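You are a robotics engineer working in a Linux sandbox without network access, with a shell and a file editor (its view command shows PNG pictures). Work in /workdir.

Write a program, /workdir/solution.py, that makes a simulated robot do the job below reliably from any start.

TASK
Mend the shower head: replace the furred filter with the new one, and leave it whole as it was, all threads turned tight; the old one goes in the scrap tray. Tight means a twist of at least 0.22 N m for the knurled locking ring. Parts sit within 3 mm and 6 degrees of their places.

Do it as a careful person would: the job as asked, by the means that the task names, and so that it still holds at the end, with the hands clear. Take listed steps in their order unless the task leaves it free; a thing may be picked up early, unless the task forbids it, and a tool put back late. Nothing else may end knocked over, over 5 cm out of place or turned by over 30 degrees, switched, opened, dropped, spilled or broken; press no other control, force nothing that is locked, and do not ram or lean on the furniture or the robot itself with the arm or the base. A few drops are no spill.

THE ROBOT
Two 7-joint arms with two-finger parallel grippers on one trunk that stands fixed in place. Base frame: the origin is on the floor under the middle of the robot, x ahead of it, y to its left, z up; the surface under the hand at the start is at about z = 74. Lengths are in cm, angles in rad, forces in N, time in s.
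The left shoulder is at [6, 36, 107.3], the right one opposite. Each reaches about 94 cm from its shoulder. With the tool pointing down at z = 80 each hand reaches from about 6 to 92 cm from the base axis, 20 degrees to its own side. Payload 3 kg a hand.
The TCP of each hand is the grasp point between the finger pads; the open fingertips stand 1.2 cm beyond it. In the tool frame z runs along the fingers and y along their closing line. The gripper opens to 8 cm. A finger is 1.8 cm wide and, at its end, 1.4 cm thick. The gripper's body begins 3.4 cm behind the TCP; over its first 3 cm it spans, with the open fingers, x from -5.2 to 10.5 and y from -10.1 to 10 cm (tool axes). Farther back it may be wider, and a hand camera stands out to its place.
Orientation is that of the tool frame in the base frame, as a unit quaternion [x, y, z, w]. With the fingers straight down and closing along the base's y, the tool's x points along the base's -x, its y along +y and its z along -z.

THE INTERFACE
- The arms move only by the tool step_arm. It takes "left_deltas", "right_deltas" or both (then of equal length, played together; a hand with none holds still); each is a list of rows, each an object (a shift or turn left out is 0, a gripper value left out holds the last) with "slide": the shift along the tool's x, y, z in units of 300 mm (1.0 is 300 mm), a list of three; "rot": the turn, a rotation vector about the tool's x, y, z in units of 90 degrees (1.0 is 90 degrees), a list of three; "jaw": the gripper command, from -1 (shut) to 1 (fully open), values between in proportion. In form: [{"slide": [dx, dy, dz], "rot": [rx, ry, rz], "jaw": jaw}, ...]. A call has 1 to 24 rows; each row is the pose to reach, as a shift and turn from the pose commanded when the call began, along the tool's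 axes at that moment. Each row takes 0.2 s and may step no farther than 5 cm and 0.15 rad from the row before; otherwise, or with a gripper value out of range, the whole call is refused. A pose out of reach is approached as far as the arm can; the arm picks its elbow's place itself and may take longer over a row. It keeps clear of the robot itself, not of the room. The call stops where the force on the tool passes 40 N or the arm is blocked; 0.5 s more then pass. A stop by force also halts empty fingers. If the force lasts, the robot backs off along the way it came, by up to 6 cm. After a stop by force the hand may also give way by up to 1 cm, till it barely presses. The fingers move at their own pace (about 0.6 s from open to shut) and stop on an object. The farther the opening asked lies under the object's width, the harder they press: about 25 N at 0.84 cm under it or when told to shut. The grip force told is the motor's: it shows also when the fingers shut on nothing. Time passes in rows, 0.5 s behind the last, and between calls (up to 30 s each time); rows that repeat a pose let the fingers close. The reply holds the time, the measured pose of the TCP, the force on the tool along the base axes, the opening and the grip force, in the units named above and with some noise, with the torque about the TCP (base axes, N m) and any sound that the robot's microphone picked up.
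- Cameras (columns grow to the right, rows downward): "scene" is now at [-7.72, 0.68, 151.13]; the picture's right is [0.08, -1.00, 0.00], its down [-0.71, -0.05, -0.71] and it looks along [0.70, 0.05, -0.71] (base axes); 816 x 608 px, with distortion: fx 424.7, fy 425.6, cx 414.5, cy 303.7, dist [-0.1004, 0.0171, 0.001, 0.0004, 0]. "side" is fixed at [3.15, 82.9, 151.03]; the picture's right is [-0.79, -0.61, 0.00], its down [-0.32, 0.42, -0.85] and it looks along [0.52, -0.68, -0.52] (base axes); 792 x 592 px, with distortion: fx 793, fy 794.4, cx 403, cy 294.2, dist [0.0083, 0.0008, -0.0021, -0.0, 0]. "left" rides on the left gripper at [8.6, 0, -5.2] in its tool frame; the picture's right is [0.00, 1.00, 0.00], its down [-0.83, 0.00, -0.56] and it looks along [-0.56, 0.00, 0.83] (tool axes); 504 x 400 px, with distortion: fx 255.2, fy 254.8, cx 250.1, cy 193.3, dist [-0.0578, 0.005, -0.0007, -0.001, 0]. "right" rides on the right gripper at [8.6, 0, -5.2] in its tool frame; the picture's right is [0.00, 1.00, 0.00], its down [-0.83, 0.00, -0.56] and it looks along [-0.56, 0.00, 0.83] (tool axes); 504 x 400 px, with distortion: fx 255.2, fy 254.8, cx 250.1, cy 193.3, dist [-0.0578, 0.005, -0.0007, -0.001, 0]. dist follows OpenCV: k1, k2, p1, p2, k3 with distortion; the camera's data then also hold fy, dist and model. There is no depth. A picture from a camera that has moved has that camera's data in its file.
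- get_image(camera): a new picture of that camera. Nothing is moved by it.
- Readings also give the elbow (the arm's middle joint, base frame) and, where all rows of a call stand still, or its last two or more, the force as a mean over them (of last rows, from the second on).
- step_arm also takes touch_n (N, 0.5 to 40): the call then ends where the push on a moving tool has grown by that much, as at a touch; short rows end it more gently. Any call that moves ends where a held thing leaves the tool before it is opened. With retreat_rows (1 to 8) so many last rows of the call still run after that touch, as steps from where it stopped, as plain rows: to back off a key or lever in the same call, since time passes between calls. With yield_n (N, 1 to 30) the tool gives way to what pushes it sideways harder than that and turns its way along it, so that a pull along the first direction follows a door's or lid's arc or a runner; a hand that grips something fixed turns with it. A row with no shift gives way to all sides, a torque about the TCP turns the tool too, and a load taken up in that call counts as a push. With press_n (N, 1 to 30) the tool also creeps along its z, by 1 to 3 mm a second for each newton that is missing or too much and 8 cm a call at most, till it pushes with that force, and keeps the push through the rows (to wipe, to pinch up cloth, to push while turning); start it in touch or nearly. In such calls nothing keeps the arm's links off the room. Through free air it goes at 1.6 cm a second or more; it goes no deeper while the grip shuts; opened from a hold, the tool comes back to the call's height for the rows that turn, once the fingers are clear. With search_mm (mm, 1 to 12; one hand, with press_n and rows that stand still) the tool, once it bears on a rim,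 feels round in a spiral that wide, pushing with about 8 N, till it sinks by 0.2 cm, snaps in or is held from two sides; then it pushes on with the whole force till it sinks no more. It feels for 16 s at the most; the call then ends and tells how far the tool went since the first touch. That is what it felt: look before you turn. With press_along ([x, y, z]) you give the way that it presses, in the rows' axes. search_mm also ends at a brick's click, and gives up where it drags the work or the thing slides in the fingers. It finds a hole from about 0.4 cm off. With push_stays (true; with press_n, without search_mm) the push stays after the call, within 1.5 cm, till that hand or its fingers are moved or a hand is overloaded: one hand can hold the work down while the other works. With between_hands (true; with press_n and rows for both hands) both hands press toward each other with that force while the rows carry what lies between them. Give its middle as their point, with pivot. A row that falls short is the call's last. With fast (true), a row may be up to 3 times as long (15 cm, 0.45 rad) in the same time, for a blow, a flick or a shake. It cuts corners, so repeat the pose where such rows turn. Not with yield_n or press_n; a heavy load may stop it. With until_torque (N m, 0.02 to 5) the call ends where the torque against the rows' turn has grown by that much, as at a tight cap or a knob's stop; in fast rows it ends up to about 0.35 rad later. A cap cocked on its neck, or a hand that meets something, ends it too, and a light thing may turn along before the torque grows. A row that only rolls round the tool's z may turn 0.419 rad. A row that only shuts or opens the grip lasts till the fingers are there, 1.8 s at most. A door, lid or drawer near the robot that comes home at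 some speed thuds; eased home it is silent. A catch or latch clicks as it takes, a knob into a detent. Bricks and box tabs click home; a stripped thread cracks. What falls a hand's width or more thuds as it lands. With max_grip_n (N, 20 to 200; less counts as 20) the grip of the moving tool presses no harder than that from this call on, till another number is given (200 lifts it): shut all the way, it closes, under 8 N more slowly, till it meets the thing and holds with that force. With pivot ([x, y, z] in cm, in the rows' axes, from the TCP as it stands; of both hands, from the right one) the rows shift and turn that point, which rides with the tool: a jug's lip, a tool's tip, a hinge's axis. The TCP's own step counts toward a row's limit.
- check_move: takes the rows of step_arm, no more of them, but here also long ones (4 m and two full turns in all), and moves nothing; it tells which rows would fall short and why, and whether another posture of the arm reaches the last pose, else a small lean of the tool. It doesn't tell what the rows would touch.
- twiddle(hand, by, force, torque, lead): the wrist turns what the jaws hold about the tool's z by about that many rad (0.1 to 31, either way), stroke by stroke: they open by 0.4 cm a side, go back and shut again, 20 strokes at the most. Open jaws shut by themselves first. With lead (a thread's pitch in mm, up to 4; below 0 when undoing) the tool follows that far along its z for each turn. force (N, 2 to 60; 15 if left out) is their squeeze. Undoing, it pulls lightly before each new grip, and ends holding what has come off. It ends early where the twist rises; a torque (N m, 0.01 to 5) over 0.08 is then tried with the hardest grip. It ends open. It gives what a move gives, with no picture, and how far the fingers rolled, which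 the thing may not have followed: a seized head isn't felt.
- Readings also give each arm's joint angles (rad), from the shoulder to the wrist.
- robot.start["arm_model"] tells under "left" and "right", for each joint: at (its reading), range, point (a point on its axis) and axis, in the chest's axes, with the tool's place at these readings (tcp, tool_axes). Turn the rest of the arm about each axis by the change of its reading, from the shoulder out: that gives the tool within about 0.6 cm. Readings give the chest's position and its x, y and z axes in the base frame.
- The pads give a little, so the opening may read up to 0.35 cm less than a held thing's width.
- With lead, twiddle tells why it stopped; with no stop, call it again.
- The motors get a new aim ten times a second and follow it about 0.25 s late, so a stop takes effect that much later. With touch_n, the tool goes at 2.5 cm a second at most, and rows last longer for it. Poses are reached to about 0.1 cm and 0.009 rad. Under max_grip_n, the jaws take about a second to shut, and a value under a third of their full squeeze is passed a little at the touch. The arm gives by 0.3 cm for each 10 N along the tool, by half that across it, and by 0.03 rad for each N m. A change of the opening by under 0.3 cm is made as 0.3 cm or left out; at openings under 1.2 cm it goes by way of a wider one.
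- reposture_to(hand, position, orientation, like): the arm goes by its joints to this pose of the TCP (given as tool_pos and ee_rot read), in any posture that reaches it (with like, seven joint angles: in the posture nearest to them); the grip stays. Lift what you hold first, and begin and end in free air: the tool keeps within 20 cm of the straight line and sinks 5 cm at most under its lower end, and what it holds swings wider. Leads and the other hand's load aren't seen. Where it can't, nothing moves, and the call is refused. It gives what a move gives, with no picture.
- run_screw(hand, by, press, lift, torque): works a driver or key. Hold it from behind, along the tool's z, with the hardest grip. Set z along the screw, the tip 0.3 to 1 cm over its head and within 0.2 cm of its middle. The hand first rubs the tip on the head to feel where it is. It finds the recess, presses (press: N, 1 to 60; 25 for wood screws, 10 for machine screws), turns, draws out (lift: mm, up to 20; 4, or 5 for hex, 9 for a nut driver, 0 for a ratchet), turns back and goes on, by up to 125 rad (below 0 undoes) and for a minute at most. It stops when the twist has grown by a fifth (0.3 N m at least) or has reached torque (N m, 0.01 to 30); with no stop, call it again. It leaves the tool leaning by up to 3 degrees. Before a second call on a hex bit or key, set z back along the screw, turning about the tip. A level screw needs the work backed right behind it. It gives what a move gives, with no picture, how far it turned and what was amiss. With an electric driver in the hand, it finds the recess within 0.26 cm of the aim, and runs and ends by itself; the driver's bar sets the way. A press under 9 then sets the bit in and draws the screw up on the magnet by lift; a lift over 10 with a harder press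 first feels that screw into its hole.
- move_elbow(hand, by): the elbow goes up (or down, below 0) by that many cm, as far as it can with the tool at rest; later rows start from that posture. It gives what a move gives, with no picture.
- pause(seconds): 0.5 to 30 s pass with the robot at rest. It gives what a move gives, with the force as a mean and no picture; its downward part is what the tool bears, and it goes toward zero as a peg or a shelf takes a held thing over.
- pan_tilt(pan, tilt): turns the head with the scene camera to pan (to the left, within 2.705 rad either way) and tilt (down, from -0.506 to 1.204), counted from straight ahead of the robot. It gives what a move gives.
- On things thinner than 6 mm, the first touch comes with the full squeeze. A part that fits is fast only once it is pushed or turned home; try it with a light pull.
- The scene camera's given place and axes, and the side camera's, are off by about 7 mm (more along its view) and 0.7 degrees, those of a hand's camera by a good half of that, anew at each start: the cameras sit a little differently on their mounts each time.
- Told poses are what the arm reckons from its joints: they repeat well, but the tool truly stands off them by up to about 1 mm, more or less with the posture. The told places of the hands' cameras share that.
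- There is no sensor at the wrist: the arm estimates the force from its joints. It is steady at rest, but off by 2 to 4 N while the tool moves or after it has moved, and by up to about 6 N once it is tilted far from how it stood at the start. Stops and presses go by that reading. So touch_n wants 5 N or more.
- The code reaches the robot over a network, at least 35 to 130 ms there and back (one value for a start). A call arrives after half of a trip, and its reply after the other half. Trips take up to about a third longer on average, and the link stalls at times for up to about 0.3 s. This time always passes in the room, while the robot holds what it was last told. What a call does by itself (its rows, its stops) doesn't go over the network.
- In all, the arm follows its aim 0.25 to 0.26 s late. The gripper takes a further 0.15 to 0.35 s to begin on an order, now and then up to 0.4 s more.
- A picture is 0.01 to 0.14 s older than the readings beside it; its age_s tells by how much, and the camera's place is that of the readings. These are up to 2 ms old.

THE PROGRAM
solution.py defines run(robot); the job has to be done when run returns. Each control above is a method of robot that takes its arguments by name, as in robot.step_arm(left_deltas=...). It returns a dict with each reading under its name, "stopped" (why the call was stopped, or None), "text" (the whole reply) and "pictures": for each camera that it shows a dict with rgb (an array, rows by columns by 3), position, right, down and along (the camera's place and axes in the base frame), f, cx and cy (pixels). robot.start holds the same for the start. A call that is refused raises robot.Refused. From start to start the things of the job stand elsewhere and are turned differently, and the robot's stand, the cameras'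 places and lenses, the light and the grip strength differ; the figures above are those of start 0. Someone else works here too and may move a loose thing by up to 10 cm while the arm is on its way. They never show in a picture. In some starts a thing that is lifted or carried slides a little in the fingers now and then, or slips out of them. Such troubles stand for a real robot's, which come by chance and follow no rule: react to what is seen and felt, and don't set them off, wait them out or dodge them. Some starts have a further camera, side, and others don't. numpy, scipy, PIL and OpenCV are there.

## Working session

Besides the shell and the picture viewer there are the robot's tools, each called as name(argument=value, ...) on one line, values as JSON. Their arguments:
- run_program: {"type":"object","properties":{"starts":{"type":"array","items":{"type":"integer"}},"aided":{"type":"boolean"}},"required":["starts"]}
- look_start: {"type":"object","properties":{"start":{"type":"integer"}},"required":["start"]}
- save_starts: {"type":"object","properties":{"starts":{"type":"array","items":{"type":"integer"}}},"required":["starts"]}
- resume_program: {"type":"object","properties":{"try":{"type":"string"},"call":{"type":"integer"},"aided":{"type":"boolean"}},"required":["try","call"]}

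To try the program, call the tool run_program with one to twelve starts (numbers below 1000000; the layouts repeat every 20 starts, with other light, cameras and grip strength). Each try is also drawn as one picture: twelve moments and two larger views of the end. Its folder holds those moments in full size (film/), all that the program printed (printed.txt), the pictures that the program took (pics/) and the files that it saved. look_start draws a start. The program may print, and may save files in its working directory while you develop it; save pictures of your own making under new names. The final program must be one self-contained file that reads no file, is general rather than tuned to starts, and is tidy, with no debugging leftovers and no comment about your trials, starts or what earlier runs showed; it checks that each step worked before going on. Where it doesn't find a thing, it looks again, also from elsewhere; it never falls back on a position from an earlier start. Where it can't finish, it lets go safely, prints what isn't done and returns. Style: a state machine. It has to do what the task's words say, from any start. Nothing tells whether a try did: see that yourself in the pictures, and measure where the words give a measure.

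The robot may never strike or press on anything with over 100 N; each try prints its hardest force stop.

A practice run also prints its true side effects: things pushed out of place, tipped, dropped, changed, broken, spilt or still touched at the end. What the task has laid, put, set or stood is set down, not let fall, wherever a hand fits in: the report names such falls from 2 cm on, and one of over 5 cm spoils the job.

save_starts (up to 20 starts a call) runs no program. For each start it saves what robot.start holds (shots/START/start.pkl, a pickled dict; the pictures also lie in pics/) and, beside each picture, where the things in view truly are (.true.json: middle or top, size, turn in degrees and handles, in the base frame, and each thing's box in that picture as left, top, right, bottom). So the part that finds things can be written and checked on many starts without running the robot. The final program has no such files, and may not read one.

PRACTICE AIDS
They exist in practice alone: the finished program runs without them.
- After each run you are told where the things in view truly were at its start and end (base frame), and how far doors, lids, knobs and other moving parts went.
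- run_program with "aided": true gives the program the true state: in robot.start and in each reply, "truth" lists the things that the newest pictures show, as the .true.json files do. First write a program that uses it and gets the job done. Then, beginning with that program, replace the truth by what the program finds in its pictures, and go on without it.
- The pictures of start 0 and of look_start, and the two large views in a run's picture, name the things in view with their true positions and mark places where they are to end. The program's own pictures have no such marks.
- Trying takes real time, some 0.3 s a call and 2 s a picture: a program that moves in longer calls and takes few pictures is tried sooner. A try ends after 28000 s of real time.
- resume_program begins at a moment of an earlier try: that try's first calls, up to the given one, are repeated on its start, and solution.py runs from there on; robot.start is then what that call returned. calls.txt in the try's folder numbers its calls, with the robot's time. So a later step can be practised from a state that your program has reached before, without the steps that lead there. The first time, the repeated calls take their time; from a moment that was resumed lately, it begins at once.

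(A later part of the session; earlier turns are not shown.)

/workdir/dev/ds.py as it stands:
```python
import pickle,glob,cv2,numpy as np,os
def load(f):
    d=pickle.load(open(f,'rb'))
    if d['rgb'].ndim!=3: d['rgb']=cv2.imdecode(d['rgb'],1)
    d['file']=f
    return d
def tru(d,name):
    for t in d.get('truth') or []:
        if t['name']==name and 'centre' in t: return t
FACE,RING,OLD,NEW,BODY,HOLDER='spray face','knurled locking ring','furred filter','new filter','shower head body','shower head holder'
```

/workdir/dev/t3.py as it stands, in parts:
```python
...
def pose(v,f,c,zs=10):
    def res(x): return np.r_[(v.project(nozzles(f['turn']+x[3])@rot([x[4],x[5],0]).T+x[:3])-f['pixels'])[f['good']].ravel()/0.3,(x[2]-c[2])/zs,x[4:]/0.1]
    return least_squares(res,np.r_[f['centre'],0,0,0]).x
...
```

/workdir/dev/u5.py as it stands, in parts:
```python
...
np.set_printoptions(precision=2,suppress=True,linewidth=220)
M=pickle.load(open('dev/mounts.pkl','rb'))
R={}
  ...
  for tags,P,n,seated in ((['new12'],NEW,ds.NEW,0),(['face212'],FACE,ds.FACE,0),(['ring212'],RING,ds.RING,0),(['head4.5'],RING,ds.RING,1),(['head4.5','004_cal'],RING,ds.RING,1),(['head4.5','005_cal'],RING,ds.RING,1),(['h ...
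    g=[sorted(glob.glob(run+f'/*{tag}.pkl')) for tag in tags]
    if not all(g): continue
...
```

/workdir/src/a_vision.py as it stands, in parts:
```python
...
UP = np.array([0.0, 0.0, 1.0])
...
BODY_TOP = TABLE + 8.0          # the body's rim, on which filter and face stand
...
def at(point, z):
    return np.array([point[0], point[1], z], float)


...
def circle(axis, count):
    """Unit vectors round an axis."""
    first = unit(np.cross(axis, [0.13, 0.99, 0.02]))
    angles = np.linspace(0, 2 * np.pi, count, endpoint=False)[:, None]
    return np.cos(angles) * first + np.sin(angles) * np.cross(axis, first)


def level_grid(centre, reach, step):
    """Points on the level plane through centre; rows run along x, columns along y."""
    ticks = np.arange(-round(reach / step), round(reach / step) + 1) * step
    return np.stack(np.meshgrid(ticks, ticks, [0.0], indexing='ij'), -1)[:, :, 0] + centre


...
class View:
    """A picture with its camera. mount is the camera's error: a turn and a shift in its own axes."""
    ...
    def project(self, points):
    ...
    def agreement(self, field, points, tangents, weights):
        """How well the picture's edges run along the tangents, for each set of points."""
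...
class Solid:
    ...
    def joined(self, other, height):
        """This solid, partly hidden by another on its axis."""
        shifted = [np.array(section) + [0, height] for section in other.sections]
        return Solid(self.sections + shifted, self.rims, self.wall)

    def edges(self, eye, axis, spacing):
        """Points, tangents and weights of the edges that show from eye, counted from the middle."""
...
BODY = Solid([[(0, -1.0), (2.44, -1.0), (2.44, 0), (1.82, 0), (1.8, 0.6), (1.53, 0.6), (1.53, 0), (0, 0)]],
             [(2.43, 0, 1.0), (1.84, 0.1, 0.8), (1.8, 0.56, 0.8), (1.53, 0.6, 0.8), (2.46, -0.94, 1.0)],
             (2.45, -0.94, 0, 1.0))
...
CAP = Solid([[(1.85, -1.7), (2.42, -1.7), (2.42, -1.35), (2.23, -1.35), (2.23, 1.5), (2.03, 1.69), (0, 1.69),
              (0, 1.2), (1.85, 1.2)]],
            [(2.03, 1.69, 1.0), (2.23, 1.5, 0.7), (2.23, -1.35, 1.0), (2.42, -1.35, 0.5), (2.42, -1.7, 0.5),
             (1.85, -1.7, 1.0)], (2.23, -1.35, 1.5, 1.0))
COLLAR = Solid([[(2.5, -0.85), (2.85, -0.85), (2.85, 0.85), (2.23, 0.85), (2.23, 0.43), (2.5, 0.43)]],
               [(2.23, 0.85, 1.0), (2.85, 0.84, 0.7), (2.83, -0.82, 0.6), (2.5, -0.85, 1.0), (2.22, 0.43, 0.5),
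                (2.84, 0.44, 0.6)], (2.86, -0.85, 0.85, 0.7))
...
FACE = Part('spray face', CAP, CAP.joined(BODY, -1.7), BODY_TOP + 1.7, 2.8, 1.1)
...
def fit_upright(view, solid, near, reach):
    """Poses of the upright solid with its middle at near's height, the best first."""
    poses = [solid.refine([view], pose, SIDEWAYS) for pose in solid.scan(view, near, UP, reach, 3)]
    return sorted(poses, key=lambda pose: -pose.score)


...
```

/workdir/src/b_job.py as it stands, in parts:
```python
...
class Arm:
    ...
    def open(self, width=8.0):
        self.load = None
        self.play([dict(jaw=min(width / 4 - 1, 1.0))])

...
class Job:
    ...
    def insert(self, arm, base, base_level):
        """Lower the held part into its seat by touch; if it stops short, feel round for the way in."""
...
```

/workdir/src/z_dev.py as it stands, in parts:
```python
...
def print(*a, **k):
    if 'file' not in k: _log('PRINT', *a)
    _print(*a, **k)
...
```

View /workdir/start0/pics/000_scene.png

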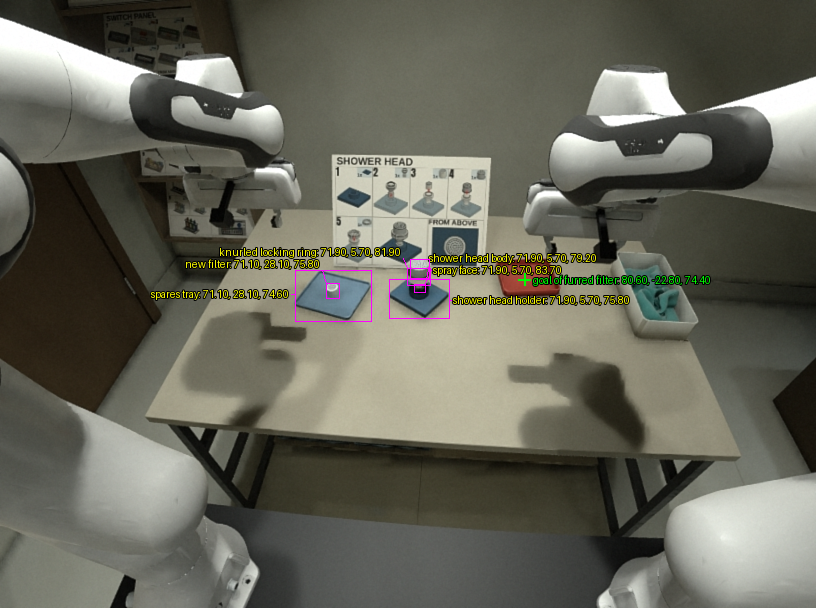

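```bash
cd /workdir && ls runs/023_start17 | tr '\n' ' '; echo; cat dev/zoom.py; grep -n "pic\|> \|< " runs/025_start8/log.txt | sed -n 1,140p | cut -c1-200
```

```text
001_survey.pkl 002_head12.pkl 003_head4.5.pkl 004_cal.pkl 005_cal.pkl 006_cal.pkl 007_ring_pre.pkl 008_stroke0.pkl 009_stroke4.pkl 010_stroke7.pkl 011_pull.pkl 012_ring_up.pkl 013_ring_over.pkl 014_ring_low.pkl 015_ring_set.pkl 016_ring_left.pkl 017_face4.5.pkl 018_face_pre.pkl 019_face_grip.pkl 020_face_up.pkl 021_face_over.pkl 022_face_low.pkl 023_face_set.pkl 024_face_left.pkl 025_old_L.pkl 026_old12.pkl 027_old4.5.pkl 028_old_pre.pkl 029_old_grip.pkl 030_old_up.pkl 031_old_over.pkl 032_old_low.pkl 033_old_set.pkl 034_old_left.pkl 035_scrap.pkl 036_mid.pkl 037_new12.pkl 038_new4.5.pkl 039_new_pre.pkl 040_new_grip.pkl 041_newin_up.pkl 042_newin_over.pkl 043_newin_near.pkl 044_newin_touch.pkl 045_newin_set.pkl 046_newin_left.pkl 047_face212.pkl 048_face24.5.pkl 049_face2_pre.pkl 050_face2_grip.pkl 051_facein_up.pkl 052_facein_over.pkl 053_facein_near.pkl 054_facein_touch.pkl 055_facein_set.pkl 056_facein_left.pkl 057_ring212.pkl 058_ring24.5.pkl 059_ring2_pre.pkl 060_ring2_grip.pkl 061_ringin_up.pkl 062_ringin_over.pkl 063_ringin_near.pkl 064_ringin_touch.pkl 065_tight0.pkl 066_tight1.pkl 067_tight3.pkl 068_tight5.pkl 069_tight7.pkl 070_done.pkl 071_done2.pkl 072_end.pkl calls.txt film film.png log.txt pics printed.txt solution.py 
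import sys,glob,cv2,numpy as np
from ds import *
def gam(im,g=0.55): return (255*(im/255.)**g).astype(np.uint8)
def sheet(files,crop,scale,cols,out='dev/a.png',g=0.55):
    ims=[]
    for f in files:
        im=f if isinstance(f,np.ndarray) else gam(load(f)['rgb'][:,:,::-1],g)
        if crop: im=im[crop[1]:crop[3],crop[0]:crop[2]]
        im=cv2.resize(im,None,fx=scale,fy=scale,interpolation=cv2.INTER_CUBIC)
        if isinstance(f,str): cv2.putText(im,f.split('runs/')[-1][:-4],(4,14),0,0.45,(0,255,255),1)
        ims.append(im)
    while len(ims)%cols: ims.append(np.zeros_like(ims[0]))
    cv2.imwrite(out,np.vstack([np.hstack(ims[i:i+cols]) for i in range(0,len(ims),cols)]))
if __name__=='__main__':
    crop=[int(v) for v in sys.argv[1].split(',')] if sys.argv[1]!='-' else None
    fs=[f for p in sys.argv[4:] for f in sorted(glob.glob('runs/'+p+'.pkl'))]
    sheet(fs,crop,float(sys.argv[2]),int(sys.argv[3]))
1:   0.0 #0  > survey 
2:   6.3 #4    pic 1 scene body [56.8, -13.3, 79.2] t0 | new [59.8, 13.7, 75.8] t0 | face [56.8, -13.3, 83.7] t0 | ring [56.8, -13.3, 81.9] t0
3:   6.3 #4    = find_plate view scrap tray [60, 0] 45 [] -> scrap tray [ 61.25 -37.25  74.  ] 84
4:   6.3 #4    = find_plate view spares tray [60, 0] 45 [scrap tray [ 61.25 -37.25  74.  ] 84] -> spares tray [61. 14. 74.] 104
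5:   6.3 #4    = find_plate view holder [60, 0] 45 [scrap tray [ 61.25 -37.25  74.  ] 84, spares tray [61. 14. 74.] 104] -> holder [ 58.  -13.5  74. ] 60
6:   6.3 #4  < survey -> State.CALIBRATE
7:   6.3 #4  > calibrate 
8:  10.5 #6    pic 2 right body [56.8, -13.3, 79.2] t0 | new [59.8, 13.7, 75.8] t0 | face [56.8, -13.3, 83.7] t0 | ring [56.8, -13.3, 81.9] t0
9:  10.5 #6    = find_nozzles view [ 58.  -13.5  85.4] 12 -> Nozzles(0.66 [ 56.84 -13.58  85.4 ])
10:  13.5 #8    pic 3 right body [56.8, -13.3, 79.2] t0 | new [59.8, 13.7, 75.8] t0 | face [56.8, -13.3, 83.7] t0 | ring [56.8, -13.3, 81.9] t0
11:  13.5 #8    = find_nozzles view [ 56.84 -13.58  85.4 ] 1.50 -> Nozzles(0.57 [ 56.76 -13.58  85.4 ])
12:  15.9 #10    pic 4 right body [56.8, -13.3, 79.2] t0 | new [59.8, 13.7, 75.8] t0 | face [56.8, -13.3, 83.7] t0 | ring [56.8, -13.3, 81.9] t0
13:  15.9 #10    = find_nozzles view [ 56.76 -13.58  85.4 ] 1.50 -> Nozzles(0.58 [ 56.68 -13.42  85.4 ])
14:  21.8 #13    pic 5 right body [56.8, -13.3, 79.2] t0 | new [59.8, 13.7, 75.8] t0 | face [56.8, -13.3, 83.7] t0 | ring [56.8, -13.3, 81.9] t0
15:  21.8 #13    = find_nozzles view [ 56.68 -13.42  85.4 ] 1.50 -> Nozzles(0.61 [ 57.08 -13.34  85.4 ])
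16:  23.1 #15    pic 6 right body [56.8, -13.3, 79.2] t0 | new [59.8, 13.7, 75.8] t0 | face [56.8, -13.3, 83.7] t0 | ring [56.8, -13.3, 81.9] t0
17:  23.1 #15    = find_nozzles view [ 57.08 -13.34  85.4 ] 1.50 -> Nozzles(0.56 [ 57.04 -13.42  85.4 ])
18:  23.1 #15    = solve_mount [[view, Nozzles(0.66 [ 56.84 -13.58  85.4 ])], [view, Nozzles(0.57 [ 56.76 -13.58  85.4 ])], [view, Nozzles(0.58 [ 56.68 -13.42  85.4 ])]] -> [[-0.01 -0.   -0.    0.14  
19:  31.5 #19    pic 7 left body [56.8, -13.3, 79.2] t0 | new [59.8, 13.7, 75.8] t0 | face [56.8, -13.3, 83.7] t0 | ring [56.8, -13.3, 81.9] t0
20:  31.5 #19    = find_nozzles view [ 56.86 -13.37  85.4 ] 12 -> Nozzles(0.70 [ 57.58 -13.49  85.4 ])
21:  34.7 #21    pic 8 left body [56.8, -13.3, 79.2] t0 | new [59.8, 13.7, 75.8] t0 | face [56.8, -13.3, 83.7] t0 | ring [56.8, -13.3, 81.9] t0
22:  34.7 #21    = find_nozzles view [ 57.58 -13.49  85.4 ] 1.50 -> Nozzles(0.59 [ 57.54 -13.45  85.4 ])
23:  37.1 #23    pic 9 left body [56.8, -13.3, 79.2] t0 | new [59.8, 13.7, 75.8] t0 | face [56.8, -13.3, 83.7] t0 | ring [56.8, -13.3, 81.9] t0
24:  37.1 #23    = find_nozzles view [ 57.54 -13.45  85.4 ] 1.50 -> Nozzles(0.59 [ 57.42 -12.93  85.4 ])
25:  43.2 #26    pic 10 left body [56.8, -13.3, 79.2] t0 | new [59.8, 13.7, 75.8] t0 | face [56.8, -13.3, 83.7] t0 | ring [56.8, -13.3, 81.9] t0
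26:  43.2 #26    = find_nozzles view [ 57.42 -12.93  85.4 ] 1.50 -> Nozzles(0.61 [ 56.7  -13.93  85.4 ])
27:  44.5 #28    pic 11 left body [56.8, -13.3, 79.2] t0 | new [59.8, 13.7, 75.8] t0 | face [56.8, -13.3, 83.7] t0 | ring [56.8, -13.3, 81.9] t0
28:  44.5 #28    = find_nozzles view [ 56.7  -13.93  85.4 ] 1.50 -> Nozzles(0.59 [ 56.74 -13.89  85.4 ])
29:  44.5 #28    = solve_mount [[view, Nozzles(0.70 [ 57.58 -13.49  85.4 ])], [view, Nozzles(0.59 [ 57.54 -13.45  85.4 ])], [view, Nozzles(0.59 [ 57.42 -12.93  85.4 ])]] -> [[-0.   -0.01 -0.    0.06 -
30:  44.5 #28  < calibrate -> State.UNSCREW
31:  44.5 #28  > unscrew 
32:  44.5 #28    > find_head  left  83.70
33:  45.8 #30      pic 12 left body [56.8, -13.3, 79.2] t0 | new [59.8, 13.7, 75.8] t0 | face [56.8, -13.3, 83.7] t0 | ring [56.8, -13.3, 81.9] t0
34:  45.8 #30      = fit_upright view  [ 56.95 -13.32  83.7 ] 1.50 -> [Pose([ 56.93 -13.27  83.7 ] lean 0 head 0 s 0.54), Pose([ 57.16 -12.08  83.7 ] lean 0 head 0 s 0.27)]
35:  45.8 #30    < find_head -> [ 56.93 -13.27  82.  ]
44: 107.9 #64    pic 13 left body [56.8, -13.3, 79.2] t0 | new [59.8, 13.7, 75.8] t0 | face [56.8, -13.4, 83.7] t0 | ring [56.9, -13.3, 83.6] t1
45: 107.9 #64    = face_stays  left [ 56.93 -13.27  82.  ] -> True
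46: 107.9 #64    = free_spot  locking ring -> [40.95 -3.82 74.  ]
47: 107.9 #64    > put_down  left [40.95 -3.82 74.  ]
49: 119.5 #72    < put_down -> None
50: 119.5 #72  < unscrew -> State.REMOVE_RING
51: 119.5 #72  > remove_ring 
52: 119.5 #72    > locate  locking ring
53: 119.5 #72      > find_standing  locking ring [40.99 -3.81 74.75]
54: 121.0 #75        pic 14 left body [56.8, -13.3, 79.2] t0 | new [59.8, 13.7, 75.8] t0 | face [56.9, -13.3, 83.7] t0 | ring [41.0, -3.9, 74.8] t0
55: 121.0 #75        = fit_upright view  [40.99 -3.81 74.85] 2 -> [Pose([41.11 -3.78 74.85] lean 0 head 0 s 0.62)]
56: 121.0 #75        = is_upright view locking ring  Pose([41.11 -3.78 74.85] lean 0 head 0 s 0.62) -> True
57: 121.0 #75      < find_standing -> Pose([41.11 -3.78 74.85] lean 0 head 0 s 0.62)
58: 121.0 #75    < locate -> Pose([41.11 -3.78 74.85] lean 0 head 0 s 0.62)
59: 121.0 #75  < remove_ring -> State.REMOVE_FACE
60: 121.0 #75  > remove_face 
61: 121.0 #75    > locate  spray face
62: 121.0 #75      > find_standing  spray face [ 56.93 -13.27  83.7 ]
63: 124.0 #78        pic 15 left body [56.8, -13.3, 79.2] t0 | new [59.8, 13.7, 75.8] t0 | face [56.9, -13.3, 83.7] t0 | ring [41.0, -3.9, 74.8] t0
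64: 124.0 #78        = fit_upright view  [ 56.93 -13.27  83.7 ] 1.50 -> [Pose([ 56.99 -13.27  83.7 ] lean 0 head 0 s 0.54)]
65: 124.0 #78        = find_nozzles view [ 56.99 -13.27  85.4 ] 0.40 [0.96, 1.00, 1.04] -> Nozzles(0.60 [ 56.95 -13.31  85.4 ])
66: 124.0 #78        = is_upright view spray face  Pose([ 56.99 -13.27  83.7 ] lean 0 head 0 s 0.54) -> True
67: 124.0 #78      < find_standing -> Pose([ 56.99 -13.27  83.7 ] lean 0 head 0 s 0.54)
68: 124.0 #78    < locate -> Pose([ 56.99 -13.27  83.7 ] lean 0 head 0 s 0.54)
69: 124.0 #78    > take  left spray face Pose([ 56.99 -13.27  83.7 ] lean 0 head 0 s 0.54)
70: 129.7 #83      pic 16 left body [56.8, -13.3, 79.2] t0 | new [59.8, 13.7, 75.8] t0 | face [56.9, -13.3, 83.7] t0 | ring [41.0, -3.9, 74.8] t0
73: 134.0 #85    < take -> True
74: 134.0 #85    = free_spot  spray face -> [37.45  7.68 74.  ]
75: 134.0 #85    > put_down  left [37.45  7.68 74.  ]
77: 145.1 #93    < put_down -> None
78: 145.1 #93  < remove_face -> State.REMOVE_FACE
79: 145.1 #93  > remove_face 
80: 145.1 #93    > locate  spray face
81: 145.1 #93      > find_standing  spray face [37.44  7.65 75.7 ]
82: 146.9 #96        pic 17 left body [56.8, -13.3, 79.2] t0 | new [59.8, 13.7, 75.8] t0 | face [37.4, 7.6, 75.7] t0 | ring [41.0, -3.9, 74.8] t0 | fur [56.8, -13.3, 83.4] t0
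83: 146.9 #96        = fit_upright view  [37.44  7.65 75.7 ] 2 -> [Pose([37.49  7.62 75.7 ] lean 0 head 0 s 0.46), Pose([38.44  9.49 75.7 ] lean 0 head 0 s 0.12)]
84: 146.9 #96        = find_nozzles view [37.49  7.62 77.4 ] 0.40 [0.96, 1.00, 1.04] -> Nozzles(0.66 [37.49  7.62 77.4 ])
85: 146.9 #96        = is_upright view spray face  Pose([37.49  7.62 75.7 ] lean 0 head 0 s 0.46) -> True
86: 146.9 #96      < find_standing -> Pose([37.49  7.62 75.7 ] lean 0 head 0 s 0.46)
87: 146.9 #96    < locate -> Pose([37.49  7.62 75.7 ] lean 0 head 0 s 0.46)
88: 146.9 #96  < remove_face -> State.SCRAP_FILTER
89: 146.9 #96  > scrap_filter 
90: 146.9 #96    > locate  furred filter
91: 146.9 #96      > find_standing  furred filter [ 56.99 -13.27  83.4 ]
92: 155.0 #101        pic 18 right body [56.8, -13.3, 79.2] t0 | new [59.8, 13.7, 75.8] t0 | face [37.4, 7.6, 75.7] t0 | ring [41.0, -3.9, 74.8] t0 | fur [56.8, -13.3, 83.4] t0
93: 155.0 #101        = fit_upright view  [ 56.99 -13.27  83.4 ] 1.50 -> [Pose([ 56.83 -13.34  83.4 ] lean 0 head 0 s 0.65), Pose([ 56.06 -13.42  83.4 ] lean 0 head 0 s 0.41), Pose([ 58.34 -11.77  83.
94: 155.0 #101        = is_upright view furred filter  Pose([ 56.83 -13.34  83.4 ] lean 0 head 0 s 0.65) -> True
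95: 155.0 #101      < find_standing -> Pose([ 56.83 -13.34  83.4 ] lean 0 head 0 s 0.65)
96: 155.0 #101    < locate -> Pose([ 56.83 -13.34  83.4 ] lean 0 head 0 s 0.65)
97: 155.0 #101    > take  right furred filter Pose([ 56.83 -13.34  83.4 ] lean 0 head 0 s 0.65)
98: 160.5 #106      pic 19 right body [56.8, -13.3, 79.2] t0 | new [59.8, 13.7, 75.8] t0 | face [37.4, 7.6, 75.7] t0 | ring [41.0, -3.9, 74.8] t0 | fur [56.8, -13.3, 83.4] t0
101: 165.1 #108    < take -> True
102: 165.1 #108    > find_scrap_tray  right
103: 168.3 #111      pic 20 right body [56.8, -13.3, 79.2] t0 | new [59.8, 13.7, 75.8] t0 | face [37.4, 7.6, 75.7] t0 | ring [41.0, -3.9, 74.8] t0 | fur [60.2, -37.1, 89.3] t0
104: 168.3 #111      = find_plate view scrap tray [ 60.2  -37.07  74.  ] 12 -> scrap tray [ 60.2  -36.82  74.  ] 84
105: 168.3 #111    < find_scrap_tray -> [ 60.2  -36.82  74.4 ]
106: 168.3 #111    > put_down  right [ 60.2  -36.82  74.4 ]
108: 176.9 #118    < put_down -> None
109: 176.9 #118  < scrap_filter -> State.SCRAP_FILTER
110: 176.9 #118  > scrap_filter 
111: 176.9 #118    > locate  furred filter
112: 176.9 #118      > find_standing  furred filter [ 60.26 -36.7   75.83]
113: 178.9 #121        pic 21 right body [56.8, -13.3, 79.2] t0 | new [59.8, 13.7, 75.8] t0 | face [37.4, 7.6, 75.7] t0 | ring [41.0, -3.9, 74.8] t0 | fur [60.3, -36.8, 75.8] t0
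114: 178.9 #121        = fit_upright view  [ 60.26 -36.7   75.8 ] 2 -> [Pose([ 60.28 -36.74  75.8 ] lean 0 head 0 s 0.58), Pose([ 61.84 -34.46  75.8 ] lean 0 head 0 s 0.20), Pose([ 60.71 -35.25  75.8 
115: 178.9 #121        = is_upright view furred filter  Pose([ 60.28 -36.74  75.8 ] lean 0 head 0 s 0.58) -> False
116: 178.9 #121        = is_upright view furred filter  Pose([ 61.84 -34.46  75.8 ] lean 0 head 0 s 0.20) -> False
117: 178.9 #121        = is_upright view furred filter  Pose([ 60.71 -35.25  75.8 ] lean 0 head 0 s 0.11) -> False
118: 179.9 #123        pic 22 right body [56.8, -13.3, 79.2] t0 | new [59.8, 13.7, 75.8] t0 | face [37.4, 7.6, 75.7] t0 | ring [41.0, -3.9, 74.8] t0 | fur [60.3, -36.8, 75.8] t0
119: 179.9 #123        = fit_upright view  [ 60.26 -36.7   75.8 ] 12 -> [Pose([ 60.25 -36.78  75.8 ] lean 0 head 0 s 0.58), Pose([ 56.16 -34.26  75.8 ] lean 0 head 0 s 0.29), Pose([ 56.59 -37.35  75.8
120: 179.9 #123        = is_upright view furred filter  Pose([ 60.25 -36.78  75.8 ] lean 0 head 0 s 0.58) -> False
121: 179.9 #123        = is_upright view furred filter  Pose([ 56.16 -34.26  75.8 ] lean 0 head 0 s 0.29) -> False
122: 179.9 #123        = is_upright view furred filter  Pose([ 56.59 -37.35  75.8 ] lean 0 head 0 s 0.26) -> False
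123: 181.1 #125        pic 23 right body [56.8, -13.3, 79.2] t0 | new [59.8, 13.7, 75.8] t0 | face [37.4, 7.6, 75.7] t0 | ring [41.0, -3.9, 74.8] t0 | fur [60.3, -36.8, 75.8] t0
124: 181.1 #125        = fit_upright view  [ 60.26 -36.7   75.8 ] 2 -> [Pose([ 60.25 -36.77  75.8 ] lean 0 head 0 s 0.56), Pose([ 61.92 -34.6   75.8 ] lean 0 head 0 s 0.22), Pose([ 60.71 -35.24  75.8 
125: 181.1 #125        = is_upright view furred filter  Pose([ 60.25 -36.77  75.8 ] lean 0 head 0 s 0.56) -> False
126: 181.1 #125        = is_upright view furred filter  Pose([ 61.92 -34.6   75.8 ] lean 0 head 0 s 0.22) -> False
127: 181.1 #125        = is_upright view furred filter  Pose([ 60.71 -35.24  75.8 ] lean 0 head 0 s 0.12) -> False
128: 181.1 #125      < find_standing -> None
130: 181.1 #125      > find_lying  furred filter [ 60.26 -36.7   74.4 ]
131: 182.1 #127        pic 24 right body [56.8, -13.3, 79.2] t0 | new [59.8, 13.7, 75.8] t0 | face [37.4, 7.6, 75.7] t0 | ring [41.0, -3.9, 74.8] t0 | fur [60.3, -36.8, 75.8] t0
132: 185.1 #129        pic 25 right body [56.8, -13.3, 79.2] t0 | new [59.8, 13.7, 75.8] t0 | face [37.4, 7.6, 75.7] t0 | ring [41.0, -3.9, 74.8] t0 | fur [60.3, -36.8, 75.8] t0
133: 189.6 #131        pic 26 right body [56.8, -13.3, 79.2] t0 | new [59.8, 13.7, 75.8] t0 | face [37.4, 7.6, 75.7] t0 | ring [41.0, -3.9, 74.8] t0 | fur [60.3, -36.8, 75.8] t0
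134: 189.6 #131        = fit_lying [view, view, view] furred filter [ 60.26 -36.7   74.4 ] -> Pose([ 60.3  -36.78  75.78] lean 1 head 152 s 0.58)
135: 189.6 #131      < find_lying -> Pose([ 60.3  -36.78  75.78] lean 1 head 152 s 0.58)
136: 189.6 #131    < locate -> Pose([ 60.3  -36.78  75.78] lean 1 head 152 s 0.58)
137: 189.6 #131  < scrap_filter -> State.FIT_FILTER
138: 189.6 #131  > fit_filter 
139: 189.6 #131    > locate  new filter
140: 189.6 #131      > find_standing  new filter [61.  14.  75.8]
141: 201.6 #136        pic 27 left body [56.8, -13.3, 79.2] t0 | new [59.8, 13.7, 75.8] t0 | face [37.4, 7.6, 75.7] t0 | ring [41.0, -3.9, 74.8] t0 | fur [60.3, -36.8, 75.8] t0
142: 201.6 #136        = fit_upright view  [61.  14.  75.8] 2 -> [Pose([59.94 13.82 75.8 ] lean 0 head 0 s 0.61), Pose([62.88 11.61 75.8 ] lean 0 head 0 s 0.19), Pose([62.7  15.13 75.8 ] lean 0 head 0
143: 201.6 #136        = is_upright view new filter  Pose([59.94 13.82 75.8 ] lean 0 head 0 s 0.61) -> False
144: 201.6 #136        = is_upright view new filter  Pose([62.88 11.61 75.8 ] lean 0 head 0 s 0.19) -> False
145: 201.6 #136        = is_upright view new filter  Pose([62.7  15.13 75.8 ] lean 0 head 0 s 0.16) -> False
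146: 202.6 #138        pic 28 left body [56.8, -13.3, 79.2] t0 | new [59.8, 13.7, 75.8] t0 | face [37.4, 7.6, 75.7] t0 | ring [41.0, -3.9, 74.8] t0 | fur [60.3, -36.8, 75.8] t0
147: 202.6 #138        = fit_upright view  [61.  14.  75.8] 12 -> [Pose([59.94 13.81 75.8 ] lean 0 head 0 s 0.61), Pose([54.73 18.42 75.8 ] lean 0 head 0 s 0.26), Pose([65.12  9.6  75.8 ] lean 0 head 
148: 202.6 #138        = is_upright view new filter  Pose([59.94 13.81 75.8 ] lean 0 head 0 s 0.61) -> True
149: 203.8 #140        pic 29 left body [56.8, -13.3, 79.2] t0 | new [59.8, 13.7, 75.8] t0 | face [37.4, 7.6, 75.7] t0 | ring [41.0, -3.9, 74.8] t0 | fur [60.3, -36.8, 75.8] t0
150: 203.8 #140        = fit_upright view  [59.94 13.81 75.8 ] 2 -> [Pose([59.94 13.8  75.8 ] lean 0 head 0 s 0.65), Pose([58.15 11.1  75.8 ] lean 0 head 0 s 0.19), Pose([61.6  11.22 75.8 ] lean 0 hea
151: 203.8 #140        = is_upright view new filter  Pose([59.94 13.8  75.8 ] lean 0 head 0 s 0.65) -> True
152: 203.8 #140      < find_standing -> Pose([59.94 13.8  75.8 ] lean 0 head 0 s 0.65)
153: 203.8 #140    < locate -> Pose([59.94 13.8  75.8 ] lean 0 head 0 s 0.65)
154: 203.8 #140    > take  left new filter Pose([59.94 13.8  75.8 ] lean 0 head 0 s 0.65)
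155: 209.6 #145      pic 30 left body [56.8, -13.3, 79.2] t0 | new [59.8, 13.7, 75.8] t0 | face [37.4, 7.6, 75.7] t0 | ring [41.0, -3.9, 74.8] t0 | fur [60.3, -36.8, 75.8] t0
158: 213.2 #147    < take -> True
```

```bash
cd /workdir && cat > dev/w1.py <<'EOF'
import sys,time; sys.path.insert(0,'dev'); sys.path.insert(0,'src')
import ds,glob,pickle,os
from ds import load,tru
from a_vision import *
np.set_printoptions(precision=2,suppress=True,linewidth=250)
M=pickle.load(open('dev/mounts.pkl','rb'))
Z=np.arange(81.3,84.0,0.15)
print(Z)
def prof(v,c):
    f=fit_upright(v,FACE.seated,np.r_[c[:2],FACE.seat],1.5)[0]
    out=[]
    for z in Z:
        S=COLLAR.joined(CAP,FACE.seat-z).joined(BODY,BODY_TOP-z)
        cc=at(f.centre,z); p,t,w=S.edges(v.place-cc,UP,0.25)
        g=level_grid(cc,0.06,0.06).reshape(-1,3)
        out.append(v.agreement(v.sharp,g[:,None]+p,t,w).max())
    return f,np.array(out)
for tag in ['head4.5','004_cal','done','done2','facein_left','tight0','ringin_touch']:
  print(tag)
  for run in M:
    g=sorted(glob.glob(run+f'/*{tag}.pkl'))
    if not g: continue
    d=load(g[-1]); v=View(d,M[run]); t=tru(d,ds.FACE); r=tru(d,ds.RING)
    if not t: continue
    f,s=prof(v,np.array(t['centre']))
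    print(run[-8:],r and r['centre'][2],f'{f.score:.2f} best {Z[s.argmax()]:.2f} {s.max():.2f}',s)
EOF
python3 dev/w1.py 2>&1 | awk '{ if (NF==1) {n=0; print} else if (n++<9) print }'
```

```text
[81.3  81.45 81.6  81.75 81.9  82.05 82.2  82.35 82.5  82.65 82.8  82.95 83.1  83.25 83.4  83.55 83.7  83.85 84.  ]
head4.5
0_start2 81.9 0.45 best 81.90 0.41 [0.28 0.3  0.32 0.39 0.41 0.4  0.37 0.37 0.37 0.36 0.35 0.3  0.25 0.22 0.2  0.21 0.23 0.2  0.18]
0_start3 81.9 0.51 best 81.90 0.44 [0.21 0.27 0.35 0.43 0.44 0.44 0.33 0.35 0.34 0.31 0.29 0.25 0.25 0.23 0.23 0.24 0.24 0.21 0.17]
1_start4 81.9 0.47 best 81.90 0.33 [0.16 0.21 0.24 0.33 0.33 0.33 0.29 0.28 0.27 0.26 0.24 0.22 0.22 0.18 0.21 0.2  0.19 0.2  0.17]
1_start5 81.9 0.49 best 81.90 0.36 [0.17 0.21 0.25 0.36 0.36 0.35 0.33 0.31 0.33 0.33 0.31 0.27 0.23 0.22 0.19 0.22 0.22 0.22 0.18]
1_start6 81.9 0.43 best 81.90 0.40 [0.23 0.31 0.37 0.4  0.4  0.37 0.29 0.29 0.3  0.3  0.29 0.26 0.25 0.22 0.18 0.19 0.2  0.18 0.14]
1_start7 81.9 0.52 best 81.90 0.40 [0.15 0.22 0.29 0.39 0.4  0.39 0.3  0.29 0.31 0.33 0.31 0.27 0.24 0.22 0.2  0.2  0.21 0.2  0.16]
_start10 81.9 0.42 best 82.05 0.41 [0.35 0.31 0.34 0.39 0.4  0.41 0.39 0.38 0.37 0.36 0.34 0.32 0.29 0.25 0.22 0.2  0.23 0.2  0.17]
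_start11 81.9 0.45 best 81.90 0.41 [0.18 0.22 0.33 0.4  0.41 0.4  0.28 0.29 0.28 0.29 0.26 0.22 0.21 0.18 0.2  0.21 0.22 0.19 0.15]
_start12 81.9 0.50 best 81.90 0.41 [0.2  0.26 0.34 0.4  0.41 0.4  0.33 0.34 0.32 0.33 0.32 0.28 0.27 0.19 0.22 0.22 0.21 0.2  0.19]
004_cal
0_start2 81.9 0.52 best 82.05 0.35 [0.22 0.29 0.33 0.34 0.34 0.35 0.31 0.33 0.34 0.33 0.32 0.29 0.27 0.24 0.19 0.22 0.26 0.2  0.18]
0_start3 81.9 0.49 best 81.90 0.40 [0.23 0.26 0.3  0.38 0.4  0.39 0.35 0.32 0.32 0.32 0.31 0.29 0.25 0.24 0.2  0.21 0.21 0.21 0.19]
1_start4 81.9 0.51 best 81.90 0.41 [0.21 0.26 0.39 0.41 0.41 0.38 0.33 0.33 0.32 0.3  0.24 0.22 0.22 0.24 0.26 0.24 0.24 0.22 0.17]
1_start5 81.9 0.47 best 81.90 0.34 [0.15 0.19 0.27 0.33 0.34 0.32 0.32 0.3  0.29 0.28 0.26 0.21 0.19 0.16 0.18 0.21 0.23 0.23 0.18]
1_start6 81.9 0.45 best 82.05 0.39 [0.24 0.27 0.34 0.38 0.37 0.39 0.33 0.34 0.34 0.33 0.3  0.28 0.24 0.23 0.22 0.23 0.23 0.21 0.16]
1_start7 81.9 0.52 best 81.75 0.39 [0.21 0.25 0.32 0.39 0.38 0.37 0.34 0.32 0.32 0.32 0.29 0.24 0.21 0.2  0.21 0.23 0.22 0.23 0.16]
_start10 81.9 0.49 best 82.35 0.44 [0.27 0.31 0.32 0.38 0.4  0.41 0.43 0.44 0.43 0.41 0.41 0.37 0.32 0.27 0.23 0.22 0.26 0.21 0.2 ]
_start11 81.9 0.43 best 82.05 0.38 [0.18 0.2  0.28 0.35 0.38 0.38 0.35 0.31 0.31 0.32 0.31 0.25 0.22 0.19 0.2  0.21 0.22 0.23 0.14]
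_start12 81.9 0.54 best 82.05 0.41 [0.27 0.29 0.37 0.41 0.41 0.41 0.37 0.36 0.36 0.35 0.32 0.29 0.26 0.21 0.25 0.26 0.27 0.25 0.21]
done
0_start2 81.9 0.55 best 81.60 0.39 [0.32 0.37 0.39 0.39 0.38 0.37 0.34 0.38 0.38 0.37 0.37 0.35 0.3  0.27 0.25 0.24 0.26 0.19 0.2 ]
0_start3 81.9 0.54 best 81.90 0.36 [0.21 0.25 0.25 0.34 0.36 0.35 0.32 0.33 0.35 0.34 0.31 0.27 0.23 0.19 0.2  0.22 0.21 0.23 0.21]
1_start5 81.9 0.54 best 81.90 0.38 [0.28 0.31 0.35 0.37 0.38 0.36 0.33 0.33 0.32 0.31 0.29 0.28 0.27 0.2  0.21 0.22 0.23 0.23 0.21]
1_start7 81.9 0.51 best 82.05 0.38 [0.27 0.28 0.31 0.37 0.37 0.38 0.36 0.35 0.35 0.34 0.31 0.29 0.26 0.23 0.2  0.23 0.24 0.23 0.17]
_start10 81.9 0.49 best 82.05 0.41 [0.25 0.3  0.31 0.34 0.4  0.41 0.4  0.4  0.38 0.35 0.35 0.33 0.29 0.26 0.23 0.22 0.26 0.21 0.21]
_start11 81.9 0.40 best 81.90 0.33 [0.22 0.26 0.31 0.33 0.33 0.3  0.29 0.3  0.29 0.29 0.28 0.26 0.22 0.19 0.2  0.2  0.25 0.23 0.18]
_start12 81.9 0.57 best 81.75 0.44 [0.25 0.29 0.37 0.44 0.43 0.42 0.34 0.32 0.32 0.3  0.29 0.28 0.26 0.24 0.23 0.24 0.25 0.22 0.18]
_start13 81.9 0.53 best 82.05 0.39 [0.2  0.25 0.28 0.32 0.36 0.39 0.39 0.37 0.35 0.36 0.32 0.28 0.25 0.2  0.22 0.22 0.23 0.22 0.19]
_start14 81.9 0.50 best 81.90 0.38 [0.24 0.28 0.34 0.36 0.38 0.36 0.36 0.36 0.34 0.33 0.3  0.28 0.27 0.22 0.23 0.23 0.23 0.23 0.16]
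done2
0_start2 81.9 0.41 best 81.75 0.44 [0.39 0.4  0.43 0.44 0.44 0.43 0.42 0.4  0.4  0.39 0.39 0.4  0.37 0.33 0.3  0.24 0.26 0.29 0.31]
0_start3 81.9 0.37 best 81.60 0.49 [0.45 0.48 0.49 0.49 0.49 0.49 0.47 0.41 0.38 0.36 0.36 0.35 0.33 0.31 0.3  0.26 0.28 0.31 0.31]
1_start5 81.9 0.51 best 82.20 0.52 [0.36 0.44 0.49 0.51 0.51 0.52 0.52 0.49 0.45 0.42 0.42 0.41 0.42 0.43 0.4  0.33 0.27 0.23 0.21]
1_start7 81.9 0.50 best 81.90 0.52 [0.46 0.51 0.5  0.5  0.52 0.48 0.43 0.39 0.41 0.41 0.41 0.4  0.4  0.4  0.37 0.3  0.25 0.24 0.26]
_start10 81.9 0.37 best 81.30 0.44 [0.44 0.42 0.42 0.43 0.43 0.4  0.38 0.39 0.41 0.42 0.41 0.4  0.4  0.38 0.35 0.31 0.27 0.28 0.28]
_start11 81.9 0.32 best 81.75 0.40 [0.36 0.39 0.4  0.4  0.4  0.39 0.39 0.38 0.35 0.33 0.33 0.3  0.28 0.24 0.24 0.22 0.2  0.2  0.22]
_start12 81.9 0.44 best 82.35 0.43 [0.3  0.34 0.39 0.42 0.43 0.43 0.43 0.43 0.4  0.38 0.38 0.38 0.37 0.36 0.32 0.3  0.25 0.25 0.28]
_start13 81.9 0.46 best 81.90 0.48 [0.47 0.47 0.47 0.48 0.48 0.46 0.44 0.45 0.45 0.45 0.45 0.43 0.41 0.39 0.34 0.29 0.28 0.3  0.31]
_start14 81.9 0.46 best 81.45 0.46 [0.44 0.46 0.45 0.44 0.41 0.37 0.37 0.37 0.38 0.39 0.39 0.39 0.37 0.34 0.32 0.29 0.25 0.25 0.26]
facein_left
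0_start2 74.8 0.59 best 81.60 0.32 [0.21 0.31 0.32 0.25 0.16 0.16 0.17 0.19 0.2  0.2  0.18 0.18 0.15 0.11 0.11 0.1  0.11 0.09 0.08]
0_start3 74.8 0.60 best 81.45 0.31 [0.2  0.31 0.3  0.25 0.16 0.12 0.15 0.18 0.18 0.19 0.19 0.18 0.14 0.12 0.1  0.08 0.11 0.09 0.1 ]
1_start5 74.8 0.59 best 81.60 0.27 [0.15 0.26 0.27 0.22 0.13 0.12 0.14 0.15 0.15 0.14 0.14 0.14 0.1  0.1  0.08 0.08 0.1  0.09 0.09]
1_start7 74.8 0.60 best 81.45 0.26 [0.13 0.26 0.25 0.24 0.16 0.13 0.13 0.14 0.14 0.14 0.16 0.18 0.13 0.1  0.08 0.05 0.07 0.05 0.03]
_start10 74.8 0.52 best 81.45 0.37 [0.25 0.37 0.37 0.33 0.22 0.16 0.15 0.18 0.18 0.19 0.21 0.22 0.21 0.12 0.12 0.1  0.09 0.07 0.08]
_start11 74.8 0.57 best 81.60 0.26 [0.12 0.25 0.26 0.2  0.11 0.09 0.13 0.16 0.16 0.21 0.2  0.19 0.13 0.13 0.1  0.07 0.1  0.08 0.07]
_start12 74.8 0.62 best 81.45 0.32 [0.18 0.32 0.31 0.29 0.19 0.13 0.12 0.13 0.14 0.18 0.21 0.22 0.2  0.13 0.14 0.08 0.08 0.07 0.1 ]
_start13 74.8 0.58 best 81.60 0.30 [0.2  0.29 0.3  0.27 0.17 0.13 0.18 0.21 0.19 0.19 0.15 0.15 0.11 0.08 0.07 0.06 0.1  0.05 0.04]
_start14 74.8 0.62 best 81.60 0.31 [0.19 0.31 0.31 0.22 0.16 0.19 0.18 0.2  0.21 0.2  0.2  0.2  0.14 0.14 0.14 0.14 0.14 0.12 0.13]
tight0
0_start2 82.5 0.41 best 82.50 0.39 [0.16 0.14 0.08 0.12 0.14 0.14 0.12 0.32 0.39 0.23 0.27 0.27 0.22 0.15 0.18 0.18 0.18 0.13 0.13]
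0_start3 82.5 0.34 best 82.50 0.40 [0.1  0.05 0.02 0.06 0.14 0.12 0.13 0.33 0.4  0.22 0.25 0.25 0.19 0.15 0.14 0.16 0.15 0.1  0.09]
1_start5 82.5 0.36 best 82.50 0.37 [0.14 0.11 0.04 0.06 0.11 0.09 0.12 0.27 0.37 0.23 0.24 0.22 0.15 0.14 0.12 0.15 0.14 0.11 0.09]
1_start7 82.5 0.30 best 82.50 0.33 [0.12 0.1  0.05 0.06 0.15 0.14 0.13 0.28 0.33 0.24 0.19 0.2  0.17 0.12 0.09 0.17 0.13 0.08 0.07]
_start10 82.5 0.25 best 82.35 0.36 [0.12 0.1  0.06 0.14 0.11 0.11 0.16 0.36 0.34 0.22 0.25 0.21 0.13 0.11 0.11 0.13 0.13 0.06 0.14]
_start11 82.5 0.37 best 82.50 0.36 [0.14 0.09 0.06 0.08 0.19 0.14 0.11 0.29 0.36 0.2  0.18 0.19 0.15 0.12 0.13 0.14 0.14 0.08 0.08]
_start12 82.5 0.28 best 82.20 0.36 [0.07 0.13 0.15 0.13 0.1  0.28 0.36 0.22 0.25 0.22 0.17 0.12 0.14 0.16 0.16 0.1  0.11 0.2  0.08]
_start13 82.5 0.32 best 82.50 0.36 [0.12 0.12 0.08 0.13 0.17 0.15 0.18 0.34 0.36 0.21 0.23 0.23 0.14 0.12 0.12 0.15 0.12 0.08 0.12]
_start14 82.5 0.36 best 82.35 0.35 [0.11 0.13 0.08 0.11 0.16 0.17 0.18 0.35 0.28 0.2  0.27 0.23 0.13 0.17 0.12 0.15 0.13 0.07 0.12]
ringin_touch
0_start2 82.5 0.22 best 82.20 0.30 [0.05 0.08 0.12 0.16 0.16 0.21 0.3  0.19 0.25 0.26 0.24 0.16 0.17 0.18 0.2  0.16 0.14 0.14 0.18]
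0_start3 82.8 0.20 best 83.70 0.19 [-0.01  0.06  0.04  0.02 -0.   -0.    0.03  0.04  0.06  0.11  0.07  0.    0.09  0.11  0.1   0.13  0.19  0.19  0.11]
1_start5 82.5 0.25 best 82.50 0.34 [0.11 0.09 0.05 0.02 0.12 0.14 0.12 0.23 0.34 0.23 0.21 0.25 0.24 0.12 0.13 0.14 0.15 0.14 0.08]
1_start7 82.5 0.27 best 82.50 0.42 [0.11 0.08 0.02 0.05 0.11 0.13 0.14 0.29 0.42 0.19 0.23 0.2  0.13 0.11 0.12 0.16 0.15 0.08 0.09]
_start10 82.5 0.25 best 82.50 0.29 [0.11 0.06 0.08 0.04 0.1  0.11 0.09 0.13 0.29 0.21 0.19 0.15 0.11 0.07 0.07 0.07 0.09 0.07 0.07]
_start11 82.5 0.26 best 82.35 0.28 [0.06 0.07 0.03 0.12 0.15 0.14 0.16 0.28 0.23 0.19 0.2  0.21 0.14 0.11 0.15 0.17 0.11 0.07 0.11]
_start12 84.5 0.48 best 83.85 0.21 [0.04 0.16 0.15 0.04 0.04 0.03 0.03 0.09 0.11 0.15 0.14 0.05 0.1  0.12 0.08 0.06 0.19 0.21 0.18]
_start13 82.5 0.24 best 82.50 0.42 [0.11 0.1  0.07 0.09 0.15 0.14 0.15 0.2  0.42 0.27 0.16 0.22 0.17 0.1  0.13 0.13 0.14 0.11 0.04]
_start14 82.5 0.34 best 82.35 0.37 [-0.02  0.04  0.    0.1   0.21  0.17  0.16  0.37  0.29  0.21  0.27  0.24  0.13  0.16  0.13  0.17  0.16  0.09  0.16]
```

```bash
cd /workdir && cat > dev/w2.py <<'EOF'
import sys; sys.path.insert(0,'dev'); sys.path.insert(0,'src')
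import ds,glob,pickle,os
from ds import load,tru
from a_vision import *
def crop(v,rgb,c,half=4.5,size=400,solid=None,pose=None):
    u=v.project(c); k=half*v.focal[0]/np.dot(c-v.place,v.axes[2]); s=size/(2*k)
    A=np.array([[s,0,size/2-s*u[0]],[0,s,size/2-s*u[1]]])
    im=cv2.warpAffine(rgb[:,:,::-1],A,(size,size),flags=cv2.INTER_CUBIC).astype(float)
    im=np.ascontiguousarray((255*np.clip(im/np.percentile(im[size//4:-size//4,size//4:-size//4],99),0,1)**0.6).astype(np.uint8))
    if solid:
        p,t,w=solid.edges(v.place-pose.centre,pose.axis,0.25)
        for q in v.project(p+pose.centre): cv2.circle(im,tuple((A@np.r_[q,1]).round().astype(int)),1,(0,0,255),-1)
    return im
def grid(ims,cols,out='dev/a.png'):
    while len(ims)%cols: ims.append(np.zeros_like(ims[0]))
    cv2.imwrite(out,np.vstack([np.hstack(ims[i:i+cols]) for i in range(0,len(ims),cols)]))
if __name__=='__main__':
    M=pickle.load(open('dev/mounts.pkl','rb'))
    ims=[]
    for run in ['runs/012_start10','runs/011_start5','runs/012_start13']:
      for tag in ['head4.5','done2','facein_left','tight0']:
        d=load(sorted(glob.glob(run+f'/*{tag}.pkl'))[-1]); v=View(d,M[run]); t=tru(d,ds.FACE)
        ims.append(crop(v,d['rgb'],np.array(t['centre'])-[0,0,0.8]))
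    grid(ims,4)
EOF
python3 dev/w2.py
```

```text
(no output)
```

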